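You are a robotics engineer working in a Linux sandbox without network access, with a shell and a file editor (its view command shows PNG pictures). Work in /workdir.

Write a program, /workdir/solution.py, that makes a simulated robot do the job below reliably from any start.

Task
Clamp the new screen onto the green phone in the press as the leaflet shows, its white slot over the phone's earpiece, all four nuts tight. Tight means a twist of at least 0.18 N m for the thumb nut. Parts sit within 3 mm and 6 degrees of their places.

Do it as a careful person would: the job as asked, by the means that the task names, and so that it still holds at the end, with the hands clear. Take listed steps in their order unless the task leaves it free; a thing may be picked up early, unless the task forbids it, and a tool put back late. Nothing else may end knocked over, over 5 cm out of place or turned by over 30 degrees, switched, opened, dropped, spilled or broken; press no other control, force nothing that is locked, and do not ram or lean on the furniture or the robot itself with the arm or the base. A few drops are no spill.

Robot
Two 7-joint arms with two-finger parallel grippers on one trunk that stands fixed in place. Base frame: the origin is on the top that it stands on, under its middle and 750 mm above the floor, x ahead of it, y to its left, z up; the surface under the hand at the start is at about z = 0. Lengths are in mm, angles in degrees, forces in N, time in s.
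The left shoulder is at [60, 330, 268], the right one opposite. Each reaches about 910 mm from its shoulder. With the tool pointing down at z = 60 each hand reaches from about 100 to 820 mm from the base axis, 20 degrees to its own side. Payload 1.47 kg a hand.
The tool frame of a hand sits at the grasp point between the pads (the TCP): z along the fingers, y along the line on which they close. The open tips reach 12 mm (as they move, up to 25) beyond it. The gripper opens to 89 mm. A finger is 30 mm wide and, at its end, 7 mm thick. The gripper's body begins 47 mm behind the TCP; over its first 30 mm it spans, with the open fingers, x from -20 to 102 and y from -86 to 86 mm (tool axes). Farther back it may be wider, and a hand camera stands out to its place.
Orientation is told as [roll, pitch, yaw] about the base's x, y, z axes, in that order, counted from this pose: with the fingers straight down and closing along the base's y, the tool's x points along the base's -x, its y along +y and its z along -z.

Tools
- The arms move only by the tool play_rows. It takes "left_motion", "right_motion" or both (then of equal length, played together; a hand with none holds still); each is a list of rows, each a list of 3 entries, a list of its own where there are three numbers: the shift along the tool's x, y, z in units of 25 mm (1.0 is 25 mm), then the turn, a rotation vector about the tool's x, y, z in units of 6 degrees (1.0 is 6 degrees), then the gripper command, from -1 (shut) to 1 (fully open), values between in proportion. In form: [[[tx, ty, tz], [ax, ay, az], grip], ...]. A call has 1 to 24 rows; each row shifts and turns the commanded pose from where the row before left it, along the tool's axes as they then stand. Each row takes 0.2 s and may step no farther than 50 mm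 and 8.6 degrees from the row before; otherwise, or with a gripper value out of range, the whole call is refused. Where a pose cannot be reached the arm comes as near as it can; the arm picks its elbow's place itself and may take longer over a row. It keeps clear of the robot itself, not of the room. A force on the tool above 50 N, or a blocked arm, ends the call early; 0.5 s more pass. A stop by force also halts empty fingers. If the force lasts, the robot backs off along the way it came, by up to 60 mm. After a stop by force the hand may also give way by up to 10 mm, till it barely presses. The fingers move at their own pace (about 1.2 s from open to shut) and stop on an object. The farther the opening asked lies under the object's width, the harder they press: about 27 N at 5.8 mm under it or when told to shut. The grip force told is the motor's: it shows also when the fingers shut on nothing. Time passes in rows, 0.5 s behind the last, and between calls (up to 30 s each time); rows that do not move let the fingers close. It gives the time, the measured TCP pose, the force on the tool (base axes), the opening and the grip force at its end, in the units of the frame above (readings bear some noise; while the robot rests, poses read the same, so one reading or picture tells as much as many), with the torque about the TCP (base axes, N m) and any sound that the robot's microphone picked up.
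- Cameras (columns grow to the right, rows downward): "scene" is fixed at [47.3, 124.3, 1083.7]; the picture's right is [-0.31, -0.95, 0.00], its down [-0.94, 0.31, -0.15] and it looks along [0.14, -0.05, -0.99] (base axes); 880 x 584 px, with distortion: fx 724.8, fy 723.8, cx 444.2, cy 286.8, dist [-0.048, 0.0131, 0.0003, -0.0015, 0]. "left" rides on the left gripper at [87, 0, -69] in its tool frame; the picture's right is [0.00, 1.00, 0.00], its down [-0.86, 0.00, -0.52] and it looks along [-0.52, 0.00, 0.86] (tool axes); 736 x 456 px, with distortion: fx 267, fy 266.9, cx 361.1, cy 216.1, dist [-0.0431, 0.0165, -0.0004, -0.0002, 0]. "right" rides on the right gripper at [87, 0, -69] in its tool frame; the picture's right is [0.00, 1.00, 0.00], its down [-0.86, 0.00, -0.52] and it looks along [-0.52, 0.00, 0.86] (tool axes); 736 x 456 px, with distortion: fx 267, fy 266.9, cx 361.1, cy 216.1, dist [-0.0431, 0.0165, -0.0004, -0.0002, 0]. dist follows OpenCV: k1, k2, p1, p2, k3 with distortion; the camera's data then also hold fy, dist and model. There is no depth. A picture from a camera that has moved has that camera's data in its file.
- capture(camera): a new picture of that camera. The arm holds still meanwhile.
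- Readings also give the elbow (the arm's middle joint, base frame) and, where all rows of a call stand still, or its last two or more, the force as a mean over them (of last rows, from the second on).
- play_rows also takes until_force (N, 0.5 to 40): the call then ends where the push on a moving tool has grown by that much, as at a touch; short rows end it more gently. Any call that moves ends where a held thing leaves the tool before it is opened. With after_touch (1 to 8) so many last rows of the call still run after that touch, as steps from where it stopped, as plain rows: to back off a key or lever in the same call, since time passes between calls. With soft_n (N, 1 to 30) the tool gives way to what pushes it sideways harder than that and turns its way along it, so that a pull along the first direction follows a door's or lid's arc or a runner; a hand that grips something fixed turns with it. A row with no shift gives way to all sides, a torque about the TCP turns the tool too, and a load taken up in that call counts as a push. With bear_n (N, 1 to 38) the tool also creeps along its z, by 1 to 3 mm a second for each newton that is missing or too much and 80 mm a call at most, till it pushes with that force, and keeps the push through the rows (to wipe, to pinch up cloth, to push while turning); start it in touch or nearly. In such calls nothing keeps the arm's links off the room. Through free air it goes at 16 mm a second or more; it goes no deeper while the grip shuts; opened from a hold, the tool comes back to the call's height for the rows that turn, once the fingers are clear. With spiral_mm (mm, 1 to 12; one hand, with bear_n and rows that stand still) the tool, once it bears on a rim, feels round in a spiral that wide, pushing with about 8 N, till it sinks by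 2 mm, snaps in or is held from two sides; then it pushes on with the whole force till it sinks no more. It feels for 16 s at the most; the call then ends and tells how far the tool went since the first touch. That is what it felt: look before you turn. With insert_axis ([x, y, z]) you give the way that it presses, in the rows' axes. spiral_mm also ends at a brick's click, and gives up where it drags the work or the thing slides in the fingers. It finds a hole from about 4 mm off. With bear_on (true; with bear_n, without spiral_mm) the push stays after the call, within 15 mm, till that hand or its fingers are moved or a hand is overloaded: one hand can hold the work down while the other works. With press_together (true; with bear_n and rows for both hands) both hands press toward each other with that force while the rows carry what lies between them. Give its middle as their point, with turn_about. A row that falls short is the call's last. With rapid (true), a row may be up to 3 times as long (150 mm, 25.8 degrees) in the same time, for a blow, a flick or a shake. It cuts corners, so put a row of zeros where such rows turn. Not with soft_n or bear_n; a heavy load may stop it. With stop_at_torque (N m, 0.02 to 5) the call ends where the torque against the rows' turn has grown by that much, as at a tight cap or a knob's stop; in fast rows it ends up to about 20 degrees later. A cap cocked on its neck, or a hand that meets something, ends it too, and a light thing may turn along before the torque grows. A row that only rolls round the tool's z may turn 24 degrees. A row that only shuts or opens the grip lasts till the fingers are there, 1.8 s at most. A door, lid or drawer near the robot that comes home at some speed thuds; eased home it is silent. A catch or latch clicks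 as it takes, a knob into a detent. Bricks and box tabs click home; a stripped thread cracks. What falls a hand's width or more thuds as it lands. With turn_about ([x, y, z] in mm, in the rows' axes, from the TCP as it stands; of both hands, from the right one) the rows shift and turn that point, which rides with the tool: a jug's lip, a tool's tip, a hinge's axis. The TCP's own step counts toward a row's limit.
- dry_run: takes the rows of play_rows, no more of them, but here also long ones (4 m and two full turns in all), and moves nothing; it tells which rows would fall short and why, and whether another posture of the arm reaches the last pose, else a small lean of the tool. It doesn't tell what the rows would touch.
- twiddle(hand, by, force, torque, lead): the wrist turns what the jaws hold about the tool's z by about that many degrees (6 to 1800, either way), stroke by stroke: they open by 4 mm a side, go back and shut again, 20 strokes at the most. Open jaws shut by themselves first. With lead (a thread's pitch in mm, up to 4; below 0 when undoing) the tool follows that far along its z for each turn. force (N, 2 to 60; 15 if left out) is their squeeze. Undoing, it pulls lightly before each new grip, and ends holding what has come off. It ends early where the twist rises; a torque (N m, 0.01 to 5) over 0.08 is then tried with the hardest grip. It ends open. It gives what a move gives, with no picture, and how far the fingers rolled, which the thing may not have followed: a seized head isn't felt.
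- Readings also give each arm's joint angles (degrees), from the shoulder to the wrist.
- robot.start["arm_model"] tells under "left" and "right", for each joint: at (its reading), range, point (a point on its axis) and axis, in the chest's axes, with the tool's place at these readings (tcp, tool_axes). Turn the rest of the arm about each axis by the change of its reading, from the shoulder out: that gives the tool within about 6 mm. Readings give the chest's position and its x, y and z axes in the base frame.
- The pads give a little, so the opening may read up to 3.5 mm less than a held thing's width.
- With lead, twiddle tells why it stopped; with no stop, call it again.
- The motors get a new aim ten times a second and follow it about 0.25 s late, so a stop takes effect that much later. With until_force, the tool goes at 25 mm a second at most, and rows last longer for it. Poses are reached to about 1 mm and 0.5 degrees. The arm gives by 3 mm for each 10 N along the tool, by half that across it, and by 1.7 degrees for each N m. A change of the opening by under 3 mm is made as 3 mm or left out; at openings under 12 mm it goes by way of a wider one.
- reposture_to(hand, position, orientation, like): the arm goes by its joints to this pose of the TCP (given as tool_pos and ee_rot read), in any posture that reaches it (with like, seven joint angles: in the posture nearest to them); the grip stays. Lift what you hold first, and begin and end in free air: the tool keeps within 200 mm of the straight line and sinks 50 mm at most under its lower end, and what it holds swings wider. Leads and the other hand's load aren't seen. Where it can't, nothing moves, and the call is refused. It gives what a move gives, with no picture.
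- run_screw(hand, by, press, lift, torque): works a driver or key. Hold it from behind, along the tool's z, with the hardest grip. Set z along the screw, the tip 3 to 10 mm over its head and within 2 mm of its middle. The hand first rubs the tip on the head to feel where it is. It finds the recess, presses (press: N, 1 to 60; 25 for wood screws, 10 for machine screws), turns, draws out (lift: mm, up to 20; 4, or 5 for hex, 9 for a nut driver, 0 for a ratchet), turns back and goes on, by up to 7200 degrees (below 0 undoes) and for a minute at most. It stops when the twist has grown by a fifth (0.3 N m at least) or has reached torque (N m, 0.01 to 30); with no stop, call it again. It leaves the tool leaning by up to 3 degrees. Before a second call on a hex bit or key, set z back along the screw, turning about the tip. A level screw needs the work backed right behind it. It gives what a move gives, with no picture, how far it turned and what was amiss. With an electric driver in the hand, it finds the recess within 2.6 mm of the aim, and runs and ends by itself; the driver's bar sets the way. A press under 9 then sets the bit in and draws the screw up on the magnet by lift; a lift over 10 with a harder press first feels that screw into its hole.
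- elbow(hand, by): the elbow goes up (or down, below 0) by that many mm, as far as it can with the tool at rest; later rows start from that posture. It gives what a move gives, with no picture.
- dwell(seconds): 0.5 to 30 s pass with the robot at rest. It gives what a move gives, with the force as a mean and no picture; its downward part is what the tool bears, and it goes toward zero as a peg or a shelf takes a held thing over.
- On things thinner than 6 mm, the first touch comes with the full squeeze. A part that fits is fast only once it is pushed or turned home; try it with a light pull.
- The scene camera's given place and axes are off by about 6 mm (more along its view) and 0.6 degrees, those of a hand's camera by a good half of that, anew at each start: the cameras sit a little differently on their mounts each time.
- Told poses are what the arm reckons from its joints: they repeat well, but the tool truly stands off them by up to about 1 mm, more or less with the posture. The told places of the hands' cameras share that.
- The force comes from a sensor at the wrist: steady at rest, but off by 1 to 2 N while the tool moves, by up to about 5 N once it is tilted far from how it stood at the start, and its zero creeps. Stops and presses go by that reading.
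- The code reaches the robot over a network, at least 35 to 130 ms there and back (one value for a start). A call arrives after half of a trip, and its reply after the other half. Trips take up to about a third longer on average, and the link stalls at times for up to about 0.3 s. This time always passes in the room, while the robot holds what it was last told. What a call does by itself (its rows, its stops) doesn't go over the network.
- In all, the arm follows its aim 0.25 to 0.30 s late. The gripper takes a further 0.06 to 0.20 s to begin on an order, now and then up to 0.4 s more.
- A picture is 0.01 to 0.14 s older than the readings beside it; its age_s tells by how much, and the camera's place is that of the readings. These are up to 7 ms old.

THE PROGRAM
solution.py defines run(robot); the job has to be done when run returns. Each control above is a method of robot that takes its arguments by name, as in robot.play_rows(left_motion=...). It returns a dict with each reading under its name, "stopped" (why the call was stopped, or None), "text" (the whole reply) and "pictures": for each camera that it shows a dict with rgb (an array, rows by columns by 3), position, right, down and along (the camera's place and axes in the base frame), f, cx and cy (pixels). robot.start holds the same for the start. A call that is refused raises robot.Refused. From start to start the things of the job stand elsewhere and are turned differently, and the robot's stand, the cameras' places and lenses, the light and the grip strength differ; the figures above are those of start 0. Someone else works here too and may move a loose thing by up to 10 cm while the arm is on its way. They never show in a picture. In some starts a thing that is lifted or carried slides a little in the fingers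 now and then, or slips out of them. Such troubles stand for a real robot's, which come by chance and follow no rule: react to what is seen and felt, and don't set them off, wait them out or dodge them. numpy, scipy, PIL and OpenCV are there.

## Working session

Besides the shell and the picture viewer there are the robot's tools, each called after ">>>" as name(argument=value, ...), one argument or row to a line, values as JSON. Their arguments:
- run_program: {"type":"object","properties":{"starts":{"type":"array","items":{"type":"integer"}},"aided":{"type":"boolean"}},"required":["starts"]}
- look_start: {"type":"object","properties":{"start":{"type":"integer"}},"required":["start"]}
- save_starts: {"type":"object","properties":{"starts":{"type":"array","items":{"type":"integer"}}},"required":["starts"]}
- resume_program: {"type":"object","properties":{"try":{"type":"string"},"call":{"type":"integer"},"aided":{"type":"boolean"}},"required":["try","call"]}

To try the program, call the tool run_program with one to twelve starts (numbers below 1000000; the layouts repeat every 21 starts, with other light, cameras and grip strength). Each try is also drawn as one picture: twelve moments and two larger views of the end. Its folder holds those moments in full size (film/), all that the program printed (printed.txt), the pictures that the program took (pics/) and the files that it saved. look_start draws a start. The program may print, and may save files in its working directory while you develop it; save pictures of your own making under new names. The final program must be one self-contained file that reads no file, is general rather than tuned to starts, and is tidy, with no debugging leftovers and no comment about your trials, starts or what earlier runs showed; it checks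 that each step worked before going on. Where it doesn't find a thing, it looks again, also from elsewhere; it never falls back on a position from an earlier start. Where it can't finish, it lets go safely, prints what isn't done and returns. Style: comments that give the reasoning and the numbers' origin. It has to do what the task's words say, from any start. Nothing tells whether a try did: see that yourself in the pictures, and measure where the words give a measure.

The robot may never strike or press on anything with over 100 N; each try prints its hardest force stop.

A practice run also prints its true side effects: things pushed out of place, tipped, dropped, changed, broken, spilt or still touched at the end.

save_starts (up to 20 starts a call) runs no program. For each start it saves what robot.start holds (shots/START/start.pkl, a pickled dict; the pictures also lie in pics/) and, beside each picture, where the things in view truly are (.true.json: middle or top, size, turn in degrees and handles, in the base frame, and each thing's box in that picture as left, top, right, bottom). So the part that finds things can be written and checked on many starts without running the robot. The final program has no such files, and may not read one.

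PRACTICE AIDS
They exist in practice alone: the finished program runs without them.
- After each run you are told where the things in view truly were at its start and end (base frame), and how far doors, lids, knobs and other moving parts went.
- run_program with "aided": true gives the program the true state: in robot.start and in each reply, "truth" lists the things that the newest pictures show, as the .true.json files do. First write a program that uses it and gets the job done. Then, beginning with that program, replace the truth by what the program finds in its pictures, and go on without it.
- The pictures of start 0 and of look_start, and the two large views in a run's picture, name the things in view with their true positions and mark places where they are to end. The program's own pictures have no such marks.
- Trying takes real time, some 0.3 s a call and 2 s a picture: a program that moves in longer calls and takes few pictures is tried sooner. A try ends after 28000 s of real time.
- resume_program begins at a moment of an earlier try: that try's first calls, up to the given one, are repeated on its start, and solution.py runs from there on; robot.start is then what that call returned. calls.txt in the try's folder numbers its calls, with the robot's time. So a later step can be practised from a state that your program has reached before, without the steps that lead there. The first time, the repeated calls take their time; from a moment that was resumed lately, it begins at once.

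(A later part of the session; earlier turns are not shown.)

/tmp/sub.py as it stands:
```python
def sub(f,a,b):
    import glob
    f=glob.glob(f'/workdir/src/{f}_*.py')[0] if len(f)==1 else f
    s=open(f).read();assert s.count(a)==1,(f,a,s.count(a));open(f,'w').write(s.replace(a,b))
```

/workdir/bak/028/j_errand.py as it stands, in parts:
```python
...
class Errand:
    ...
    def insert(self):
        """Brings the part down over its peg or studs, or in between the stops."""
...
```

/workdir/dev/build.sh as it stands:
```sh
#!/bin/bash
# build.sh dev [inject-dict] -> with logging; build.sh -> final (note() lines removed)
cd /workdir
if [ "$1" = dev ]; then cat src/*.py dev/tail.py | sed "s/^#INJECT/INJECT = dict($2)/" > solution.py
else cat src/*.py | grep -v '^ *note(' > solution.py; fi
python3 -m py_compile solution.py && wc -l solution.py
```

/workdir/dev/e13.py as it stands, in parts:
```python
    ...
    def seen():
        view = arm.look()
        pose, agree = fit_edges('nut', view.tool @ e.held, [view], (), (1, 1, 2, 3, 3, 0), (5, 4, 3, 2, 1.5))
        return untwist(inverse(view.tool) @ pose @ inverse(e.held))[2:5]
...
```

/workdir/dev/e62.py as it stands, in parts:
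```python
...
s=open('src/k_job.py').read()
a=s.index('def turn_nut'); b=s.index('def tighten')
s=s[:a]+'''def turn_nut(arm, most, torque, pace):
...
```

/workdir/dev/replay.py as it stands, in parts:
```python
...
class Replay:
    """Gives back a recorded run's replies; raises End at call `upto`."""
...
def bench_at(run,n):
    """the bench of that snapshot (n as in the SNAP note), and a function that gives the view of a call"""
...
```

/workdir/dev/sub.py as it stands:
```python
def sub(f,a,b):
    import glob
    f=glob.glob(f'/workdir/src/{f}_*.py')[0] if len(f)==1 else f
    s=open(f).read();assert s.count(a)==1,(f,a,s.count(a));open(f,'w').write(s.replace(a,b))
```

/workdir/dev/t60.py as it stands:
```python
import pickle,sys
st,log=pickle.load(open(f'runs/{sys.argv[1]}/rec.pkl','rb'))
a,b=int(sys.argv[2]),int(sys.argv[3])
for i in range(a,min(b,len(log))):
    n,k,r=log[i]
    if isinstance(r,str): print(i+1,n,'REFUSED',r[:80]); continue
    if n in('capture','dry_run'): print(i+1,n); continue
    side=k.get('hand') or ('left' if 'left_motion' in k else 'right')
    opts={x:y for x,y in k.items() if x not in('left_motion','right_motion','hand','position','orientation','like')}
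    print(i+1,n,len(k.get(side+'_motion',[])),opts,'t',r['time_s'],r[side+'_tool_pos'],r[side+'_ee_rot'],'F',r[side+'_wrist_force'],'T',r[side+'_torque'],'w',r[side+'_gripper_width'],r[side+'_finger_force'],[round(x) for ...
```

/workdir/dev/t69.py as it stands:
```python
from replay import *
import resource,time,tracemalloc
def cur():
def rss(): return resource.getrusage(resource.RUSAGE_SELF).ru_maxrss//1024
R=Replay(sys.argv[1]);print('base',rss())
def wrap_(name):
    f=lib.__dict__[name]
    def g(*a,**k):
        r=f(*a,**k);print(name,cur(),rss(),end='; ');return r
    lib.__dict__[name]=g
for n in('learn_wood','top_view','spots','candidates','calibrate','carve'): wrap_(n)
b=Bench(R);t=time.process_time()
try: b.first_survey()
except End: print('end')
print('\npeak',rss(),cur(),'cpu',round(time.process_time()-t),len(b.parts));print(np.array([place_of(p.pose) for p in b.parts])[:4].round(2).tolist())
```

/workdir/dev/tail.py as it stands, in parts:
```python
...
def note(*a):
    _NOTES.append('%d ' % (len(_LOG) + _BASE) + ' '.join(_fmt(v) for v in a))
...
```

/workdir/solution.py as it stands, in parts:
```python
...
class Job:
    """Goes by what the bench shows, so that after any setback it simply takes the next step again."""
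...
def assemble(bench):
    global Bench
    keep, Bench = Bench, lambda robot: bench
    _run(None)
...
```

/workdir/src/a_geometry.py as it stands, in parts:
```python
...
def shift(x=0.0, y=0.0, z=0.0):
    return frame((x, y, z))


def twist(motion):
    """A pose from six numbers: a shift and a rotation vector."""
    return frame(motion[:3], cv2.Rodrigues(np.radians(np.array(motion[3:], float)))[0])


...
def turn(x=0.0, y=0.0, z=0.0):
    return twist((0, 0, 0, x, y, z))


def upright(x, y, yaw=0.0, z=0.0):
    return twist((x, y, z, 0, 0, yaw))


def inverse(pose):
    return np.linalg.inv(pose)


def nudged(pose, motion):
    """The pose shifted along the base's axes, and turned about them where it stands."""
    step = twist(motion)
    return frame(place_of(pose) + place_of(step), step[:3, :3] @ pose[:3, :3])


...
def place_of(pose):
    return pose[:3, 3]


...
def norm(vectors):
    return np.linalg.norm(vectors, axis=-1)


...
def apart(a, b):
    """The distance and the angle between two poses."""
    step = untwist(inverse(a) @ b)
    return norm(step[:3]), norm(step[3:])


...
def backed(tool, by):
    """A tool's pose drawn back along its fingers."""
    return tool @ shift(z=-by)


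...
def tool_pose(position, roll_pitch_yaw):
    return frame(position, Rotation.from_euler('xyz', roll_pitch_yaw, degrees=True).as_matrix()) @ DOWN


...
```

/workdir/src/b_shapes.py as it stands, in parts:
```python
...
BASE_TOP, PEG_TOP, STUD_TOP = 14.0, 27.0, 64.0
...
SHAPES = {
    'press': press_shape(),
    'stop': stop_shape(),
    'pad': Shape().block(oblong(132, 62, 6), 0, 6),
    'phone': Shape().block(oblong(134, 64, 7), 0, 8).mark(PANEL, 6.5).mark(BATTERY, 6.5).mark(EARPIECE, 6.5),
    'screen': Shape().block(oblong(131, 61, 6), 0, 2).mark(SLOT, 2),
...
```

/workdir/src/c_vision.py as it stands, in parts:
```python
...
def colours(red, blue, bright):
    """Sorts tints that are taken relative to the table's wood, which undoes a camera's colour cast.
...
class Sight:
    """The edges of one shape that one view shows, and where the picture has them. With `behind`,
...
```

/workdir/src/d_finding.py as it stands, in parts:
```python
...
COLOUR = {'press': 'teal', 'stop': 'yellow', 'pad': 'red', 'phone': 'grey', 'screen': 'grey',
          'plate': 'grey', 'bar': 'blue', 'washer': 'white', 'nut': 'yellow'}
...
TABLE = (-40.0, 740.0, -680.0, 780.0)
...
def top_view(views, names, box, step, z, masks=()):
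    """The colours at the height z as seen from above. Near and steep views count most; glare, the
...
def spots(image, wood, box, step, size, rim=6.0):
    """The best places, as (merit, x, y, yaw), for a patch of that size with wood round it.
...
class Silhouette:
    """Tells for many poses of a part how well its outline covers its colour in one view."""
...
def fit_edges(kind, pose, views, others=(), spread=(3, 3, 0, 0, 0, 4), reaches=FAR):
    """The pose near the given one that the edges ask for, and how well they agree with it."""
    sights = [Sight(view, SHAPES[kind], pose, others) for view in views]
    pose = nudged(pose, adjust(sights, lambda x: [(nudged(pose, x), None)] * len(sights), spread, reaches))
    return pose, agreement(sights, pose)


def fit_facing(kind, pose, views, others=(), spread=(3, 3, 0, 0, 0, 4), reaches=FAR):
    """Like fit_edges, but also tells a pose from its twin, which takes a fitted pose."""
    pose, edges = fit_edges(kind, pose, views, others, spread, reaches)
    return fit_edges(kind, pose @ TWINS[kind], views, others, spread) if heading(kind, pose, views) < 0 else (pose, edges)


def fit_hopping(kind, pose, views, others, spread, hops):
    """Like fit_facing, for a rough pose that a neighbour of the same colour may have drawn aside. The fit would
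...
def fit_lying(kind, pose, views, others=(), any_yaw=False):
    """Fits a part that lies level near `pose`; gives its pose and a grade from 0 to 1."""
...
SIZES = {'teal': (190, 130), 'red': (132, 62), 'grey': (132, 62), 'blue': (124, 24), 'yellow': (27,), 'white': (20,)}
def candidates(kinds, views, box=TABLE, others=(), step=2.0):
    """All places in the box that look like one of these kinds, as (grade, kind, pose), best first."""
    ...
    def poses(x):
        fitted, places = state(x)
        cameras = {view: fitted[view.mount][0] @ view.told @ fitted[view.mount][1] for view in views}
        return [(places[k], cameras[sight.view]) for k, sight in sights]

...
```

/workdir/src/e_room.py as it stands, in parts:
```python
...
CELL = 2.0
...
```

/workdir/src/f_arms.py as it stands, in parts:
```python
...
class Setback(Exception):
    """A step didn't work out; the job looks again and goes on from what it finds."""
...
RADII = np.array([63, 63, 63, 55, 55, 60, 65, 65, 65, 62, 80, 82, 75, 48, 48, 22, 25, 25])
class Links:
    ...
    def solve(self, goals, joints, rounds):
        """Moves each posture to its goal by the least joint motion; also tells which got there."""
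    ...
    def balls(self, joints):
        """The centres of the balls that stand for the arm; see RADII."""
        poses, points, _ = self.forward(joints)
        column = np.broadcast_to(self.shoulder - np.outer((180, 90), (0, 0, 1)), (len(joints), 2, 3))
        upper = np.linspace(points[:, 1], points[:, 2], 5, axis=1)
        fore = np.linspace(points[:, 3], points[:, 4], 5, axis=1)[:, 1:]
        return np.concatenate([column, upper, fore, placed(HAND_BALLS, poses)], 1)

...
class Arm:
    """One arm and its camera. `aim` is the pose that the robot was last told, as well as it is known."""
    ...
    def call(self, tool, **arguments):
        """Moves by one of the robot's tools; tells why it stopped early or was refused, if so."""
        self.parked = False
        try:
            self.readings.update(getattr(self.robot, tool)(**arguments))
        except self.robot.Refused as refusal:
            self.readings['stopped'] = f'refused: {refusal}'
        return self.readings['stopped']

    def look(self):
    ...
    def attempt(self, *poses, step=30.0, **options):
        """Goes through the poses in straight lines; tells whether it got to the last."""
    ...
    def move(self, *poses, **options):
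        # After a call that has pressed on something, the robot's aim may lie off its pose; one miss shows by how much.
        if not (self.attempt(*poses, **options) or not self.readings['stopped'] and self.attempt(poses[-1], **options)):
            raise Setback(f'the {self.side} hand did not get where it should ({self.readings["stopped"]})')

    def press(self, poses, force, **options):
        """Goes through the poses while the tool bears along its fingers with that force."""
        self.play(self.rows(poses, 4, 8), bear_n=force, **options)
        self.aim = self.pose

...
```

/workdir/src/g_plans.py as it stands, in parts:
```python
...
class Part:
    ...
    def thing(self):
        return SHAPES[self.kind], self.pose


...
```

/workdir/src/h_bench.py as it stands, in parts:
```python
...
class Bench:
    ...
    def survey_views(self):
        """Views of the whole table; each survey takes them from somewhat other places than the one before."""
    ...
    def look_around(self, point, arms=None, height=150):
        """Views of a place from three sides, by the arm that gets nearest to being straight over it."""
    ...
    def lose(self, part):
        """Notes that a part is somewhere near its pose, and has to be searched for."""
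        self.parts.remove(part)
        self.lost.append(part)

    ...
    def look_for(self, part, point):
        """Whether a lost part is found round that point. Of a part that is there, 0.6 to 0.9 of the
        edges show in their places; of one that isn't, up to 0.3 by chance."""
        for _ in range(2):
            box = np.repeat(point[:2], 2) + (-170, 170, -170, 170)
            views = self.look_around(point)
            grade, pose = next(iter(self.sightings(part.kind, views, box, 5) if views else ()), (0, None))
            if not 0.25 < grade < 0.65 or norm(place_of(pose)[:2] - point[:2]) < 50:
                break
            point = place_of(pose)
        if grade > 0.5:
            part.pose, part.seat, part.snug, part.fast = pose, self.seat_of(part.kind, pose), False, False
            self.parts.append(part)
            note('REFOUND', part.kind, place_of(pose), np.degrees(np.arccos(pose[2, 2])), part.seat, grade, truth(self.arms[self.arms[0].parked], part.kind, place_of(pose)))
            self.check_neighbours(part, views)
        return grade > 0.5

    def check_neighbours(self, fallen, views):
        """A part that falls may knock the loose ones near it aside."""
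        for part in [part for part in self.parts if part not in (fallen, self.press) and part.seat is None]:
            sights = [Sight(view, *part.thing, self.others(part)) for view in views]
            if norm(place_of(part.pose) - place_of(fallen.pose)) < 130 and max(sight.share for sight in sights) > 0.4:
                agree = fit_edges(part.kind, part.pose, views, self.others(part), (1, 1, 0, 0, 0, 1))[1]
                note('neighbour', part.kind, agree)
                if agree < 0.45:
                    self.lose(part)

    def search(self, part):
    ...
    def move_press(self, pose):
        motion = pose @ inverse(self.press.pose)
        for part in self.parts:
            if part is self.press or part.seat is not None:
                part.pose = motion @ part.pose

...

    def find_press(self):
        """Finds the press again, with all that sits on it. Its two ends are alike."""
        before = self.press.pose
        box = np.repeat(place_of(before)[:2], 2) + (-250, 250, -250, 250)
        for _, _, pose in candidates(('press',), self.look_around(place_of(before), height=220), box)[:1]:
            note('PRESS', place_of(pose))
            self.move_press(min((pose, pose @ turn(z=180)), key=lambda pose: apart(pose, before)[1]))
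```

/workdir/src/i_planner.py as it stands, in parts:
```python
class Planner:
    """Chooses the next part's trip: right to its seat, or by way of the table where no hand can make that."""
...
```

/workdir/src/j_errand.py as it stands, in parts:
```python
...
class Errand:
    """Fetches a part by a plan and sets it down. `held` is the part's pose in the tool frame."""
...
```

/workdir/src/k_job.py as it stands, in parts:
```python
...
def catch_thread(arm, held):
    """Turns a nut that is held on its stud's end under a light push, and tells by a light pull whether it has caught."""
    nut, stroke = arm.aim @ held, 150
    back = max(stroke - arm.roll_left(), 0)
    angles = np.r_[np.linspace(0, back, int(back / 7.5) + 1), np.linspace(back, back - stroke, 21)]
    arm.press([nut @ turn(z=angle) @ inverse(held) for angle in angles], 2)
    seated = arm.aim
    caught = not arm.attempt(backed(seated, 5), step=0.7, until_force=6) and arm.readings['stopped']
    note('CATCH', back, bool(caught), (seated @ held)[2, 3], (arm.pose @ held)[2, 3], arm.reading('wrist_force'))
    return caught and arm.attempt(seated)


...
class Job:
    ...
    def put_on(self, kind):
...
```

```bash
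cd /workdir; export OMP_NUM_THREADS=1; grep -H " PRESS " runs/*/notes.txt | cut -c1-100 | tail -20; cat > dev/e67.py <<'EOF'
import sys
sys.path.insert(0,'dev')
from sub import sub
sub('f', '''        """Moves by one of the robot's tools; tells why it stopped early or was refused, if so."""
        self.parked = False
        try:
            self.readings.update(getattr(self.robot, tool)(**arguments))
        except self.robot.Refused as refusal:
            self.readings['stopped'] = f'refused: {refusal}'
        return self.readings['stopped']
''', '''        """Moves by one of the robot's tools; tells why it ended early or was refused, if so."""
        self.parked = False
        try:
            reply = getattr(self.robot, tool)(**arguments)
        except self.robot.Refused as refusal:
            reply = {'stopped': f'refused: {refusal}'}
        # A row that falls short ends the call too, though the reply doesn't count that as a stop.
        short = next((f'out of reach in {why}' for name, why in reply.items() if 'out of reach' in name), None)
        self.readings.update(reply, stopped=reply['stopped'] or short)
        return self.readings['stopped']
''')
sub('f', '''        # After a call that has pressed on something, the robot's aim may lie off its pose; one miss shows by how much.
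        if not (self.attempt(*poses, **options) or not self.readings['stopped'] and self.attempt(poses[-1], **options)):
            raise Setback(f'the {self.side} hand did not get where it should ({self.readings["stopped"]})')
''', '''        """Like attempt, but it has to get there. After a call that has pressed on something, the robot's aim may lie
        off its pose, so a small miss is made up for. A large one isn't: the straight way on may not be free."""
        if self.attempt(*poses, **options):
            return
        if self.readings['stopped'] or apart(self.aim, poses[-1])[0] > 15 or not self.attempt(poses[-1], **options):
            raise Setback(f'the {self.side} hand did not get where it should ({self.readings["stopped"]})')
''')
sub('k', """    caught = not arm.attempt(backed(seated, 5), step=0.7, until_force=6) and arm.readings['stopped']
""", """    caught = not arm.attempt(backed(seated, 5), step=0.7, until_force=6) and 'force' in (arm.readings['stopped'] or '')
""")
sub('h', '''            views = self.look_around(point)
            grade, pose''', '''            views = self.look_around(point)
            # Whatever befell the part may have moved the press too, and with it all that sits on it.
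            if self.is_gone(self.press, views, 0.25):
                self.find_press()
            grade, pose''')
sub('h', '''    def check_neighbours(self, fallen, views):
        """A part that falls may knock the loose ones near it aside."""
        for part in [part for part in self.parts if part not in (fallen, self.press) and part.seat is None]:
            sights = [Sight(view, *part.thing, self.others(part)) for view in views]
            if norm(place_of(part.pose) - place_of(fallen.pose)) < 130 and max(sight.share for sight in sights) > 0.4:
                agree = fit_edges(part.kind, part.pose, views, self.others(part), (1, 1, 0, 0, 0, 1))[1]
                note('neighbour', part.kind, agree)
                if agree < 0.45:
                    self.lose(part)
''', '''    def is_gone(self, part, views, least):
        """Whether the views show a good share of a part's place, but less than that share of its edges there."""
        others = self.others(part)
        return (any(Sight(view, *part.thing, others).share > 0.4 for view in views)
                and fit_edges(part.kind, part.pose, views, others, (1, 1, 0, 0, 0, 1))[1] < least)

    def check_neighbours(self, fallen, views):
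        """A part that falls may knock the loose ones near it aside."""
        for part in [part for part in self.parts if part not in (fallen, self.press) and part.seat is None]:
            if norm(place_of(part.pose) - place_of(fallen.pose)) < 130 and self.is_gone(part, views, 0.45):
                note('neighbour', part.kind)
                self.lose(part)
''')
sub('h', '''    def find_press(self):
        """Finds the press again, with all that sits on it. Its two ends are alike."""
        before = self.press.pose
        box = np.repeat(place_of(before)[:2], 2) + (-250, 250, -250, 250)
        for _, _, pose in candidates(('press',), self.look_around(place_of(before), height=220), box)[:1]:
            note('PRESS', place_of(pose))
            self.move_press(min((pose, pose @ turn(z=180)), key=lambda pose: apart(pose, before)[1]))
''', '''    def press_in(self, views):
        """Where the views show the press, as (pose, agreement). What sits on it hides its own colour, so it
        is taken for a patch of any of the kit's colours. Its two ends are alike, so the lesser turn is taken."""
        before = self.press.pose
        box = np.repeat(place_of(before)[:2], 2) + (-250, 250, -250, 250)
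        top = top_view(views, ('wood', 'grey', 'yellow', 'red', 'blue'), box, CELL, BASE_TOP)
        wood, fits = top.pop('wood'), [(before, 0.0)]
        for _, x, y, yaw in spots(np.minimum(sum(top.values()), 1), wood, box, CELL, SIZES['teal'])[:3]:
            pose = min((upright(x, y, yaw + half) for half in (0, 180)), key=lambda pose: apart(pose, before)[1])
            load = [(SHAPES[part.kind], pose @ inverse(before) @ part.pose) for part in self.parts if part.seat is not None]
            fits.append(fit_hopping('press', pose, views, load, (3, 3, 0, 0, 0, 4), 4))
        return max(fits, key=lambda fit: fit[1])

    def find_press(self):
        """Finds the press again: from over where it was, or else in a survey of the table."""
        pose, agree = self.press_in(self.look_around(place_of(self.press.pose), height=220))
        if agree < 0.45:
            pose, agree = self.press_in(self.survey_views())
        note('PRESS', place_of(pose), agree)
        if agree > 0.35:
            self.move_press(pose)
''')
EOF
python3 dev/e67.py; cat > dev/t75.py <<'EOF'
from replay import *
import time
rng=np.random.default_rng(0)
for d in sorted(glob.glob('/workdir/runs/057_start*'))+sorted(glob.glob('/workdir/runs/056_start32[359]')):
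    run=os.path.basename(d)
    if not os.path.exists(d+'/notes.txt'): continue
    L=open(d+'/notes.txt').read().split('\n');snap=None;out=[];seen=set()
    for l in L:
        w=l.split()
        if len(w)>2 and w[1]=='SNAP': snap=int(w[2]);at=int(w[0])
        if len(w)>2 and (w[1]=='sightings' or w[1:3]==['STOP','CHECK']) and not(run.endswith('334') and at>150) and at not in seen:
            seen.add(at)
            b,view,R=bench_at(run,snap);m=int(w[0])
            vs=[view(i) for i in range(at+1,m+1) if R.log[i-1][0]=='capture'][-3:]
            o=b.others(b.press);sh=max(Sight(v,*b.press.thing,o).share for v in vs)
            true=b.press.pose
            b.move_press(nudged(true,(*rng.uniform(-70,70,2),0,0,0,rng.uniform(-30,30))))
            t=time.process_time();pose,ag=b.press_in(vs)
            out.append('n%d sh%.2f ag%.2f d%.1f/%.1f (%.0fs)'%(sum(p.seat is not None for p in b.parts),sh,ag,*apart(pose,true),time.process_time()-t))
    print(run[-8:],' | '.join(out),flush=True)
EOF
cd dev; timeout 560 python3 t75.py
```

```text
runs/057_start334/notes.txt:241 PRESS [430 202 0.00]
start332 n2 sh0.77 ag0.73 d0.8/0.0 (1s) | n18 sh0.21 ag0.88 d0.8/0.1 (1s)
start333 n18 sh0.22 ag0.78 d0.3/0.3 (1s)
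start334 n0 sh0.95 ag0.76 d0.1/0.0 (1s) | n2 sh0.73 ag0.68 d68.6/4.2 (2s) | n2 sh0.86 ag0.73 d68.6/4.3 (1s)
start335 n3 sh0.78 ag0.76 d0.8/0.1 (1s) | n9 sh0.30 ag0.28 d217.3/73.7 (2s) | n18 sh0.22 ag0.82 d0.4/0.1 (1s)
start336 n18 sh0.21 ag0.71 d1.0/0.5 (1s)
start337 n0 sh0.76 ag0.71 d0.5/0.1 (1s) | n1 sh0.77 ag0.77 d0.7/0.4 (1s) | n18 sh0.23 ag0.84 d1.6/0.9 (1s)
start338 n4 sh0.48 ag0.75 d0.2/0.1 (1s) | n18 sh0.23 ag0.84 d0.2/0.0 (1s)
start339 n1 sh0.89 ag0.74 d0.2/0.1 (1s) | n18 sh0.22 ag0.79 d0.5/0.1 (0s)
start340 n18 sh0.22 ag0.79 d0.4/0.3 (1s)
start341 n2 sh0.88 ag0.66 d0.6/0.2 (2s) | n18 sh0.22 ag0.75 d0.6/0.0 (1s)
start323 n3 sh0.80 ag0.66 d0.7/0.4 (2s) | n6 sh0.60 ag0.71 d1.0/0.0 (1s) | n6 sh0.68 ag0.67 d0.8/0.1 (2s) | n6 sh0.67 ag0.73 d0.7/0.2 (1s) | n8 sh0.67 ag0.76 d1.1/0.1 (1s) | n9 sh0.56 ag0.68 d1.0/0.2 (2s) | n16 sh0.30 ag0.55 d1.9/0.4 (1s) | n18 sh0.23 ag0.59 d0.4/0.3 (2s)
start325 n1 sh0.62 ag0.81 d0.7/0.0 (1s) | n7 sh0.73 ag0.72 d1.0/0.9 (1s) | n11 sh0.52 ag0.68 d0.5/0.2 (2s) | n16 sh0.24 ag0.37 d13.0/0.1 (1s) | n18 sh0.20 ag0.78 d0.4/0.1 (1s)
start329 n6 sh0.60 ag0.76 d0.9/0.2 (2s) | n18 sh0.21 ag0.76 d0.5/0.1 (1s)
```

```bash
cd /workdir; export OMP_NUM_THREADS=1; cat > dev/e68.py <<'EOF'
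import sys
sys.path.insert(0,'dev')
from sub import sub
sub('h', """        if agree < 0.45:
            pose, agree = self.press_in(self.survey_views())
        note('PRESS', place_of(pose), agree)
        if agree > 0.35:
""", """        if agree < 0.5:
            pose, agree = self.press_in(self.survey_views())
        note('PRESS', place_of(pose), agree)
        if agree > 0.4:
""")
EOF
python3 dev/e68.py; grep -n "candidates(" src/*.py; cat > dev/t76.py <<'EOF'
from replay import *
import time
def stranger_gap(a,j):
    B=a.links.balls(j);S=a.strangers
    return (norm(B[:,4:,None]-S[:,:3])-RADII[4:,None]-S[:,3]).min((1,2))
for d in sorted(glob.glob('/workdir/runs/05[67]_start*')):
    run=os.path.basename(d)
    if not os.path.exists(d+'/notes.txt'): continue
    R=Replay(run);b=Bench(R);out=[]
    for i,(n,k,r) in enumerate(R.log):
        if n!='dry_run': continue
        side='left' if 'left_motion' in k else 'right';a=b.arms[side=='left']
        rd=next(l[2] for l in R.log[i::-1] if isinstance(l[2],dict) and 'time_s' in l[2])
        P=tool_pose(rd[side+'_tool_pos'],rd[side+'_ee_rot']);j=np.array([rd[side+'_joint angles']]);g=[]
        for row in k[side+'_motion']:
            P=P@twist(np.r_[np.array(row[0])*25,np.array(row[1])*6]);j,ok=a.links.solve(P[None],j,10);g.append(stranger_gap(a,j)[0])
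        g=np.array(g)
        if g.min()<45: out.append('%d%s %d/%d/%d'%(i+1,side[0],g[0],g.min(),g[-1]))
    print(run[-8:],' | '.join(out),flush=True)
EOF
cd dev; timeout 560 python3 t76.py
```

```text
src/d_finding.py:261:def candidates(kinds, views, box=TABLE, others=(), step=2.0):
src/h_bench.py:142:            large = choose(candidates(('press', 'pad', 'phone', 'screen', 'plate', 'bar'), views), KIT)
src/h_bench.py:144:            found = calibrate(mounts, views, choose(candidates(KIT, views), KIT), (3, 2, 1.5))
start159 111l 28/20/172 | 125l 172/21/21 | 150l 37/37/88 | 172r 39/5/11 | 248l 67/33/63 | 334l 227/37/39 | 353l 63/33/35 | 391l 151/36/36 | 411l 26/4/6 | 433l 60/33/34 | 587l 142/37/37 | 692l 118/4/5
start243 101l 22/16/20 | 125l 39/39/91 | 147r 43/7/12 | 223l 59/31/61 | 310l 228/37/40 | 329l 70/35/37 | 367l 151/37/37 | 387l 27/5/7 | 409l 61/34/35 | 564l 143/39/39 | 669l 118/4/5
start320 598r 38/37/160
start323 379r 14/14/179 | 499r 99/25/64 | 522r 32/32/96 | 677r 46/18/62 | 783r 39/37/62
start325 45r 42/34/189 | 160r 27/27/231 | 400r 155/35/65 | 603r 82/23/64 | 623r 55/30/64 | 700r 36/36/161
start326 47r 40/33/113 | 194r 28/28/216 | 302l 38/37/78 | 493l 60/41/179
start328 263r 27/27/164 | 297r 99/41/67 | 335r 149/15/38 | 509r 31/20/66 | 588r 9/9/36
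start329 45r 31/23/193 | 145l 48/34/198 | 322l 27/21/266 | 652l 28/28/267
start330 96r 18/10/167 | 115l 30/30/222 | 324r 28/20/130 | 362r 99/35/80 | 667r 258/25/84
start331 45r 52/41/155 | 92l 34/34/314 | 637r 33/32/141 | 652r 115/37/109
start332 46r 8/8/187 | 83r 38/28/52 | 169l 31/28/172 | 188r 118/26/38 | 336r 124/44/72 | 395r 105/33/70 | 511r 45/38/80
start333 46r 17/17/144 | 60r 116/22/27 | 82r 41/38/144 | 117r 27/20/155 | 371r 123/18/19 | 517r 45/14/14 | 681r 33/33/98 | 700l 40/40/239
start334 45r 41/41/116 | 87l 23/23/231 | 112r 36/16/202 | 207r 35/32/135 | 222r 114/36/114
start335 45r 57/35/97 | 66r 36/33/154 | 156l 126/38/39 | 677l 30/29/101 | 697r 74/42/91
start336 78r 15/15/126 | 99r 16/15/208 | 121r 44/37/111 | 616l 36/36/171
start337 60r 40/32/134 | 310r 21/21/193 | 675r 38/38/72 | 695l 27/27/252
start338 92r 16/15/196 | 135r 34/31/226 | 379r 148/36/85
start339 110r 43/36/161 | 394r 124/21/40 | 598r 25/25/37 | 695l 43/43/207
start340 48l 71/41/247 | 87r 29/23/77 | 142r 22/22/186 | 351r 33/33/164 | 720l 42/42/261
start341 599r 38/35/159
```

```bash
cd /workdir; export OMP_NUM_THREADS=1; cat > dev/e69.py <<'EOF'
import sys
sys.path.insert(0,'dev')
from sub import sub
sub('d', '''def candidates(kinds, views, box=TABLE, others=(), step=2.0):
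    """All places in the box that look like one of these kinds, as (grade, kind, pose), best first."""
    names = {COLOUR[kind] for kind in kinds}
    top = top_view(views, names | {'wood'}, box, step, 9.0)
    found = []
    for name in names:
        for _, x, y, yaw in spots(top[name], top['wood'], box, step, SIZES[name])[:12 if len(SIZES[name]) == 1 else 6]:
''', '''def candidates(kinds, views, step=2.0):
    """All places on the table that look like one of these kinds, as (grade, kind, pose), best first."""
    names = {COLOUR[kind] for kind in kinds}
    top = top_view(views, names | {'wood'}, TABLE, step, 9.0)
    found = []
    for name in names:
        for _, x, y, yaw in spots(top[name], top['wood'], TABLE, step, SIZES[name])[:12 if len(SIZES[name]) == 1 else 6]:
''')
sub('d', "pose, grade = fit_lying(kind, upright(x, y, yaw, level), views, others, True)", "pose, grade = fit_lying(kind, upright(x, y, yaw, level), views)")
sub('d', '''def fit_lying(kind, pose, views, others=(), any_yaw=False):''', '''def fit_lying(kind, pose, views):''')
sub('d', "outlines = [Silhouette(view, kind, COLOUR[kind], pose, others) for view in views]", "outlines = [Silhouette(view, kind, COLOUR[kind], pose) for view in views]")
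sub('d', '''    middle = shift(-5, -5) if kind == 'stop' else np.eye(4)
    seeds = [pose]
    if any_yaw and kind == 'stop':
        seeds = sorted((pose @ turn(z=yaw) @ inverse(middle) for yaw in range(0, 360, 20)), key=merit)[-4:]
''', '''    seeds = [pose]
    if kind == 'stop':
        # Its colour gives only the middle of its area, which lies 5 mm along each arm from the socket.
        seeds = sorted((pose @ turn(z=yaw) @ shift(5, 5) for yaw in range(0, 360, 20)), key=merit)[-4:]
''')
sub('d', '''        pose, edges = fit_facing(kind, pose, views, others)
    else:''', '''        pose, edges = fit_facing(kind, pose, views)
    else:''')
sub('d', '''def choose(found, wanted, standing=(), least=0.15):
    """The best candidates, as many of each kind as `wanted` says, and none on another or on a standing thing."""''',
'''def choose(found, wanted, least=0.15):
    """The best candidates, as many of each kind as `wanted` says, and none on another."""''')
sub('d', '''[*standing, *((SHAPES[k], p) for k, p in chosen)], above''', '''[(SHAPES[k], p) for k, p in chosen], above''')
EOF
grep -n "fit_lying(\|choose(" src/*.py; python3 dev/e69.py; cat dev/resume.py; cd dev; python3 t69.py 056_start325 | tail -2
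```

```text
src/d_finding.py:170:def fit_lying(kind, pose, views, others=(), any_yaw=False):
src/d_finding.py:270:                pose, grade = fit_lying(kind, upright(x, y, yaw, level), views, others, True)
src/d_finding.py:278:def choose(found, wanted, standing=(), least=0.15):
src/h_bench.py:142:            large = choose(candidates(('press', 'pad', 'phone', 'screen', 'plate', 'bar'), views), KIT)
src/h_bench.py:144:            found = calibrate(mounts, views, choose(candidates(KIT, views), KIT), (3, 2, 1.5))
src/i_planner.py:90:    def choose(self, kind):
src/k_job.py:237:        plan = self.planner.choose(kind)
# resume.py RUN_startS CALL [exp.py] : builds solution.py that goes on from that snapshot (exp.py defines resumed(bench))
import sys,pickle,base64,glob
S=pickle.load(open(f'/workdir/runs/{sys.argv[1]}/snaps.pkl','rb'));n=int(sys.argv[2])
exp=open(sys.argv[3]).read() if len(sys.argv)>3 else 'def resumed(bench):\n    assemble(bench)\n'
src=''.join(open(f).read() for f in sorted(glob.glob('/workdir/src/*.py')))
open('/workdir/solution.py','w').write(src+open('/workdir/dev/tail.py').read().replace('#RESUME',f'_BASE, _DATA = {n}, {base64.b64encode(S[n])!r}\n'+exp))
peak 294 263 cpu 15 19
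[[345.89, 318.39, 0.0], [448.88, 516.57, 0.0], [496.16, 42.12, 0.0], [388.92, -39.66, 0.0]]
```

```bash
cd /workdir; export OMP_NUM_THREADS=1; cat > dev/e_up.py <<'EOF'
def resumed(bench):
    _undone = Job.undone
    Job.undone = lambda self: (u for u in _undone(self) if u == ('stop', True))
    assemble(bench)
EOF
python3 dev/resume.py 057_start334 102 dev/e_up.py; python3 -m py_compile solution.py
```

```text
(no output)
```

>>> resume_program(
  try="057_start334",
  call=102,
)

```text
start 334: the program ran to its end; ended at 315 s after 93 calls; force stops 0; side effects: none; picture: runs/058_start334/film.png
truly, at the start (base frame, mm): press base middle [349.0, 284.0, 32.0], turned -90.0 degrees; corner stop middle [100.0, 78.0, 10.0], turned 86.0 degrees; corner stop middle [476.0, 265.0, 10.0], turned -83.0 degrees; corner stop middle [242.0, 376.0, 10.0], turned 101.0 degrees; corner stop middle [233.0, 213.0, 10.0], turned -119.0 degrees; silicone pad middle [467.0, 70.0, 3.0], turned -90.0 degrees; screenless phone middle [232.0, 491.0, 4.0], turned -95.0 degrees; new screen middle [354.0, 480.0, 13.0], turned -90.0 degrees; press plate middle [438.0, 477.0, 5.0], turned -97.0 degrees; clamp bar middle [324.0, 153.0, 6.0], turned 88.0 degrees; clamp bar middle [352.0, 60.0, 6.0], turned 106.0 degrees; thick washer middle [242.0, 3.0, 12.0], turned -90.0 degrees; thick washer middle [282.0, 3.0, 12.0], turned -92.0 degrees; thick washer middle [342.0, 3.0, 12.0], turned -90.0 degrees; thick washer middle [392.0, 3.0, 12.0], turned -90.0 degrees; thumb nut middle [258.0, -60.0, 8.0], turned -20.0 degrees
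truly, at the end (base frame, mm): press base middle [349.0, 284.0, 32.0], turned -90.0 degrees; corner stop middle [317.0, 352.0, 24.0], turned 90.0 degrees; corner stop middle [382.0, 217.0, 24.0], turned -90.0 degrees; corner stop middle [317.0, 217.0, 24.0], turned -179.0 degrees; corner stop middle [381.0, 352.0, 24.0], turned 1.0 degrees; silicone pad middle [467.0, 70.0, 3.0], turned -90.0 degrees; screenless phone middle [232.0, 491.0, 4.0], turned -95.0 degrees; new screen middle [354.0, 480.0, 13.0], turned -90.0 degrees; press plate middle [438.0, 477.0, 5.0], turned -97.0 degrees; clamp bar middle [324.0, 153.0, 6.0], turned 88.0 degrees; clamp bar middle [352.0, 60.0, 6.0], turned 106.0 degrees; thick washer middle [242.0, 3.0, 12.0], turned -90.0 degrees; thick washer middle [282.0, 3.0, 12.0], turned -92.0 degrees; thick washer middle [342.0, 3.0, 12.0], turned -90.0 degrees; thick washer middle [392.0, 3.0, 12.0], turned -90.0 degrees; thumb nut middle [258.0, -60.0, 8.0], turned -20.0 degrees
The screen is clamped on the phone, and all four nuts are tight.
```

```bash
cd /workdir; export OMP_NUM_THREADS=1; grep -v "follow\|held\|press \[\|down\|SNAP" runs/058_start334/notes.txt | cut -c1-180; python3 dev/t60.py 058_start334 12 24 | cut -c1-230; python3 dev/resume.py 057_start334 122 dev/e_up.py
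```

```text
102 PLAN stop right [232 382 0.00] None 2.4 15.0 15.0 [71 57 4.7 68 4.5 42 -31]
111 SETBACK the right arm could not carry the stop that way
111 PLAN stop right [232 382 0.00] None 3.4 15.0 15.0 [75 57 -1.6 67 12.0 43 145]
113 REFUSED reposture_to it found no way there; nothing moved
122 grip 0.00 [-0.10 -0.40 0.20]
128 PLAN stop right [446 184 0.00] 1 1.2 0.00 0.00 [52 46 0.41 83 -0.38 51 -127]
138 grip 0.00 [0.10 -0.10 0.30]
151 placed [-0.18 -0.09 0.02 -0.43 -0.21 0.15] 0.95
151 PLAN stop right [226 294 0.00] None 2.9 15.0 15.0 [63 48 9.6 82 10.3 49 -88]
162 grip 0.00 [0.20 0.00 0.60]
167 PLAN stop left [247 111 0.00] 3 1.5 0.00 0.00 [52 -9.1 -2.3 168 -0.98 22 80]
182 grip 0.00 [0.10 0.10 -0.10]
194 placed [-0.54 -0.12 -0.31 0.16 -0.24 0.36] 0.96
195 DONE
cpu 7
13 play_rows 6 {} t 193.9 [245.7, 359.0, 111.5] [0.1, -15.2, 101.2] F [0.1, 0.1, 0.3] T [-0.02, 0.02, 0.0] w 43.7 0.1 [72, 46, 2, 74, 7, 47, 148] 
14 play_rows 1 {} t 194.7 [244.7, 358.7, 102.7] [0.1, -15.2, 101.3] F [-0.1, -0.3, 0.3] T [0.03, -0.01, -0.01] w 43.7 0.1 [72, 46, 2, 74, 7, 46, 147] 
15 capture
16 dry_run
17 play_rows 2 {} t 196.5 [242.3, 371.0, 52.4] [0.1, -15.1, 101.3] F [0.0, -0.1, -0.2] T [0.02, 0.01, 0.0] w 43.7 0.0 [67, 54, 10, 71, -1, 43, 152] 
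18 capture
19 play_rows 6 {'until_force': 6} t 198.4 [241.4, 377.0, 29.9] [-0.1, -14.7, 101.3] F [-0.1, 0.0, 0.2] T [0.0, -0.02, -0.01] w 43.7 0.0 [67, 58, 12, 68, -4, 42, 153] 
20 play_rows 1 {} t 200.3 [241.7, 376.8, 29.7] [-0.1, -14.7, 101.3] F [-0.1, -0.4, 0.2] T [0.05, -0.02, -0.01] w 32.0 22.1 [67, 58, 12, 68, -4, 42, 153] 
21 play_rows 24 {} t 206.1 [319.9, 105.0, 58.8] [-0.2, -14.9, 93.1] F [0.1, 0.0, 0.2] T [-0.01, 0.01, 0.0] w 32.0 21.5 [29, 19, 28, 132, 1, 20, 140] 
22 play_rows 8 {} t 208.3 [453.6, 176.0, 57.9] [-0.2, -14.9, 90.1] F [-0.2, -0.2, 0.1] T [0.01, -0.02, -0.01] w 32.0 22.0 [34, 39, 19, 97, -3, 34, 140] 
23 play_rows 10 {'until_force': 4} t 210.9 [453.8, 176.4, 30.2] [-0.2, -14.9, 90.1] F [-0.3, -0.6, 3.3] T [-0.05, 0.02, -0.01] w 32.0 21.5 [35, 42, 18, 97, -4, 31, 140] 
24 play_rows 1 {} t 212.1 [453.6, 176.2, 28.4] [0.2, -14.6, 90.0] F [-0.1, -0.1, 0.0] T [0.02, -0.01, -0.01] w 42.1 0.1 [34, 42, 18, 97, -4, 32, 140] 
```

>>> resume_program(
  try="057_start334",
  call=122,
)

```text
start 334: the program ran to its end; ended at 485 s after 164 calls; force stops 0; side effects: none; picture: runs/059_start334/film.png
truly, at the start (base frame, mm): press base middle [349.0, 284.0, 32.0], turned -90.0 degrees; corner stop middle [100.0, 78.0, 10.0], turned 86.0 degrees; corner stop middle [476.0, 265.0, 10.0], turned -83.0 degrees; corner stop middle [242.0, 376.0, 10.0], turned 101.0 degrees; corner stop middle [233.0, 213.0, 10.0], turned -119.0 degrees; silicone pad middle [467.0, 70.0, 3.0], turned -90.0 degrees; screenless phone middle [232.0, 491.0, 4.0], turned -95.0 degrees; new screen middle [354.0, 480.0, 13.0], turned -90.0 degrees; press plate middle [438.0, 477.0, 5.0], turned -97.0 degrees; clamp bar middle [324.0, 153.0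, 6.0], turned 88.0 degrees; clamp bar middle [352.0, 60.0, 6.0], turned 106.0 degrees; thick washer middle [242.0, 3.0, 12.0], turned -90.0 degrees; thick washer middle [282.0, 3.0, 12.0], turned -92.0 degrees; thick washer middle [342.0, 3.0, 12.0], turned -90.0 degrees; thick washer middle [392.0, 3.0, 12.0], turned -90.0 degrees; thumb nut middle [258.0, -60.0, 8.0], turned -20.0 degrees
truly, at the end (base frame, mm): press base middle [393.0, 228.0, 32.0], turned -97.0 degrees; corner stop middle [369.0, 299.0, 24.0], turned 82.0 degrees; corner stop middle [417.0, 157.0, 24.0], turned -97.0 degrees; corner stop middle [434.0, 291.0, 24.0], turned -6.0 degrees; corner stop middle [353.0, 165.0, 24.0], turned 173.0 degrees; silicone pad middle [480.0, 9.0, 3.0], turned -96.0 degrees; screenless phone middle [232.0, 491.0, 4.0], turned -95.0 degrees; new screen middle [354.0, 480.0, 13.0], turned -90.0 degrees; press plate middle [438.0, 477.0, 5.0], turned -97.0 degrees; clamp bar middle [326.0, 129.0, 6.0], turned 83.0 degrees; clamp bar middle [352.0, 60.0, 6.0], turned 106.0 degrees; thick washer middle [242.0, 3.0, 12.0], turned -90.0 degrees; thick washer middle [282.0, 3.0, 12.0], turned -92.0 degrees; thick washer middle [342.0, 3.0, 12.0], turned -90.0 degrees; thick washer middle [392.0, 3.0, 12.0], turned -90.0 degrees; thumb nut middle [258.0, -60.0, 8.0], turned -20.0 degrees
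The screen is clamped on the phone, and all four nuts are tight.
```

```bash
cd /workdir/dev; export OMP_NUM_THREADS=1; cat > t77.py <<'EOF'
from replay import *
b,view,R=bench_at('057_start334',102);R.i=103
calls=[]
orig=Arm.call
def call(s,tool,**k):
    r=None
    print(R.i+1,tool,len(k.get(s.side+'_motion',[])),{x:y for x,y in k.items() if x in('until_force',)},end=' ')
    r=orig(s,tool,**k);print(r);return r
Arm.call=call
oab=Errand.abandon
def ab(s): print('ABANDON at',place_of(s.arm.pose));raise End
Errand.abandon=ab
j=Job.__new__(Job);j.bench=b;j.planner=Planner(b)
try: j.put_on('stop')
except End: print('end')
EOF
python3 t77.py; cd ..; dev/build.sh; python3 dev/unused.py; dev/build.sh dev
```

```text
104 reposture_to 0 {} None
105 play_rows 1 {} None
106 reposture_to 0 {} None
107 reposture_to 0 {} None
108 reposture_to 0 {} None
109 reposture_to 0 {} None
110 play_rows 1 {} None
113 play_rows 2 {} None
115 play_rows 7 {'until_force': 6} None
116 play_rows 1 {} None
117 play_rows 24 {} out of reach in row 5 (row 5: the arm would meet the other arm; short by 7.0 mm and 0.0 degrees)
ABANDON at [206.44 310.07  57.33]
end
2611 solution.py
unused []
undefined set()
long Counter({120: 49, 130: 9, 140: 4})
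2749 solution.py
```

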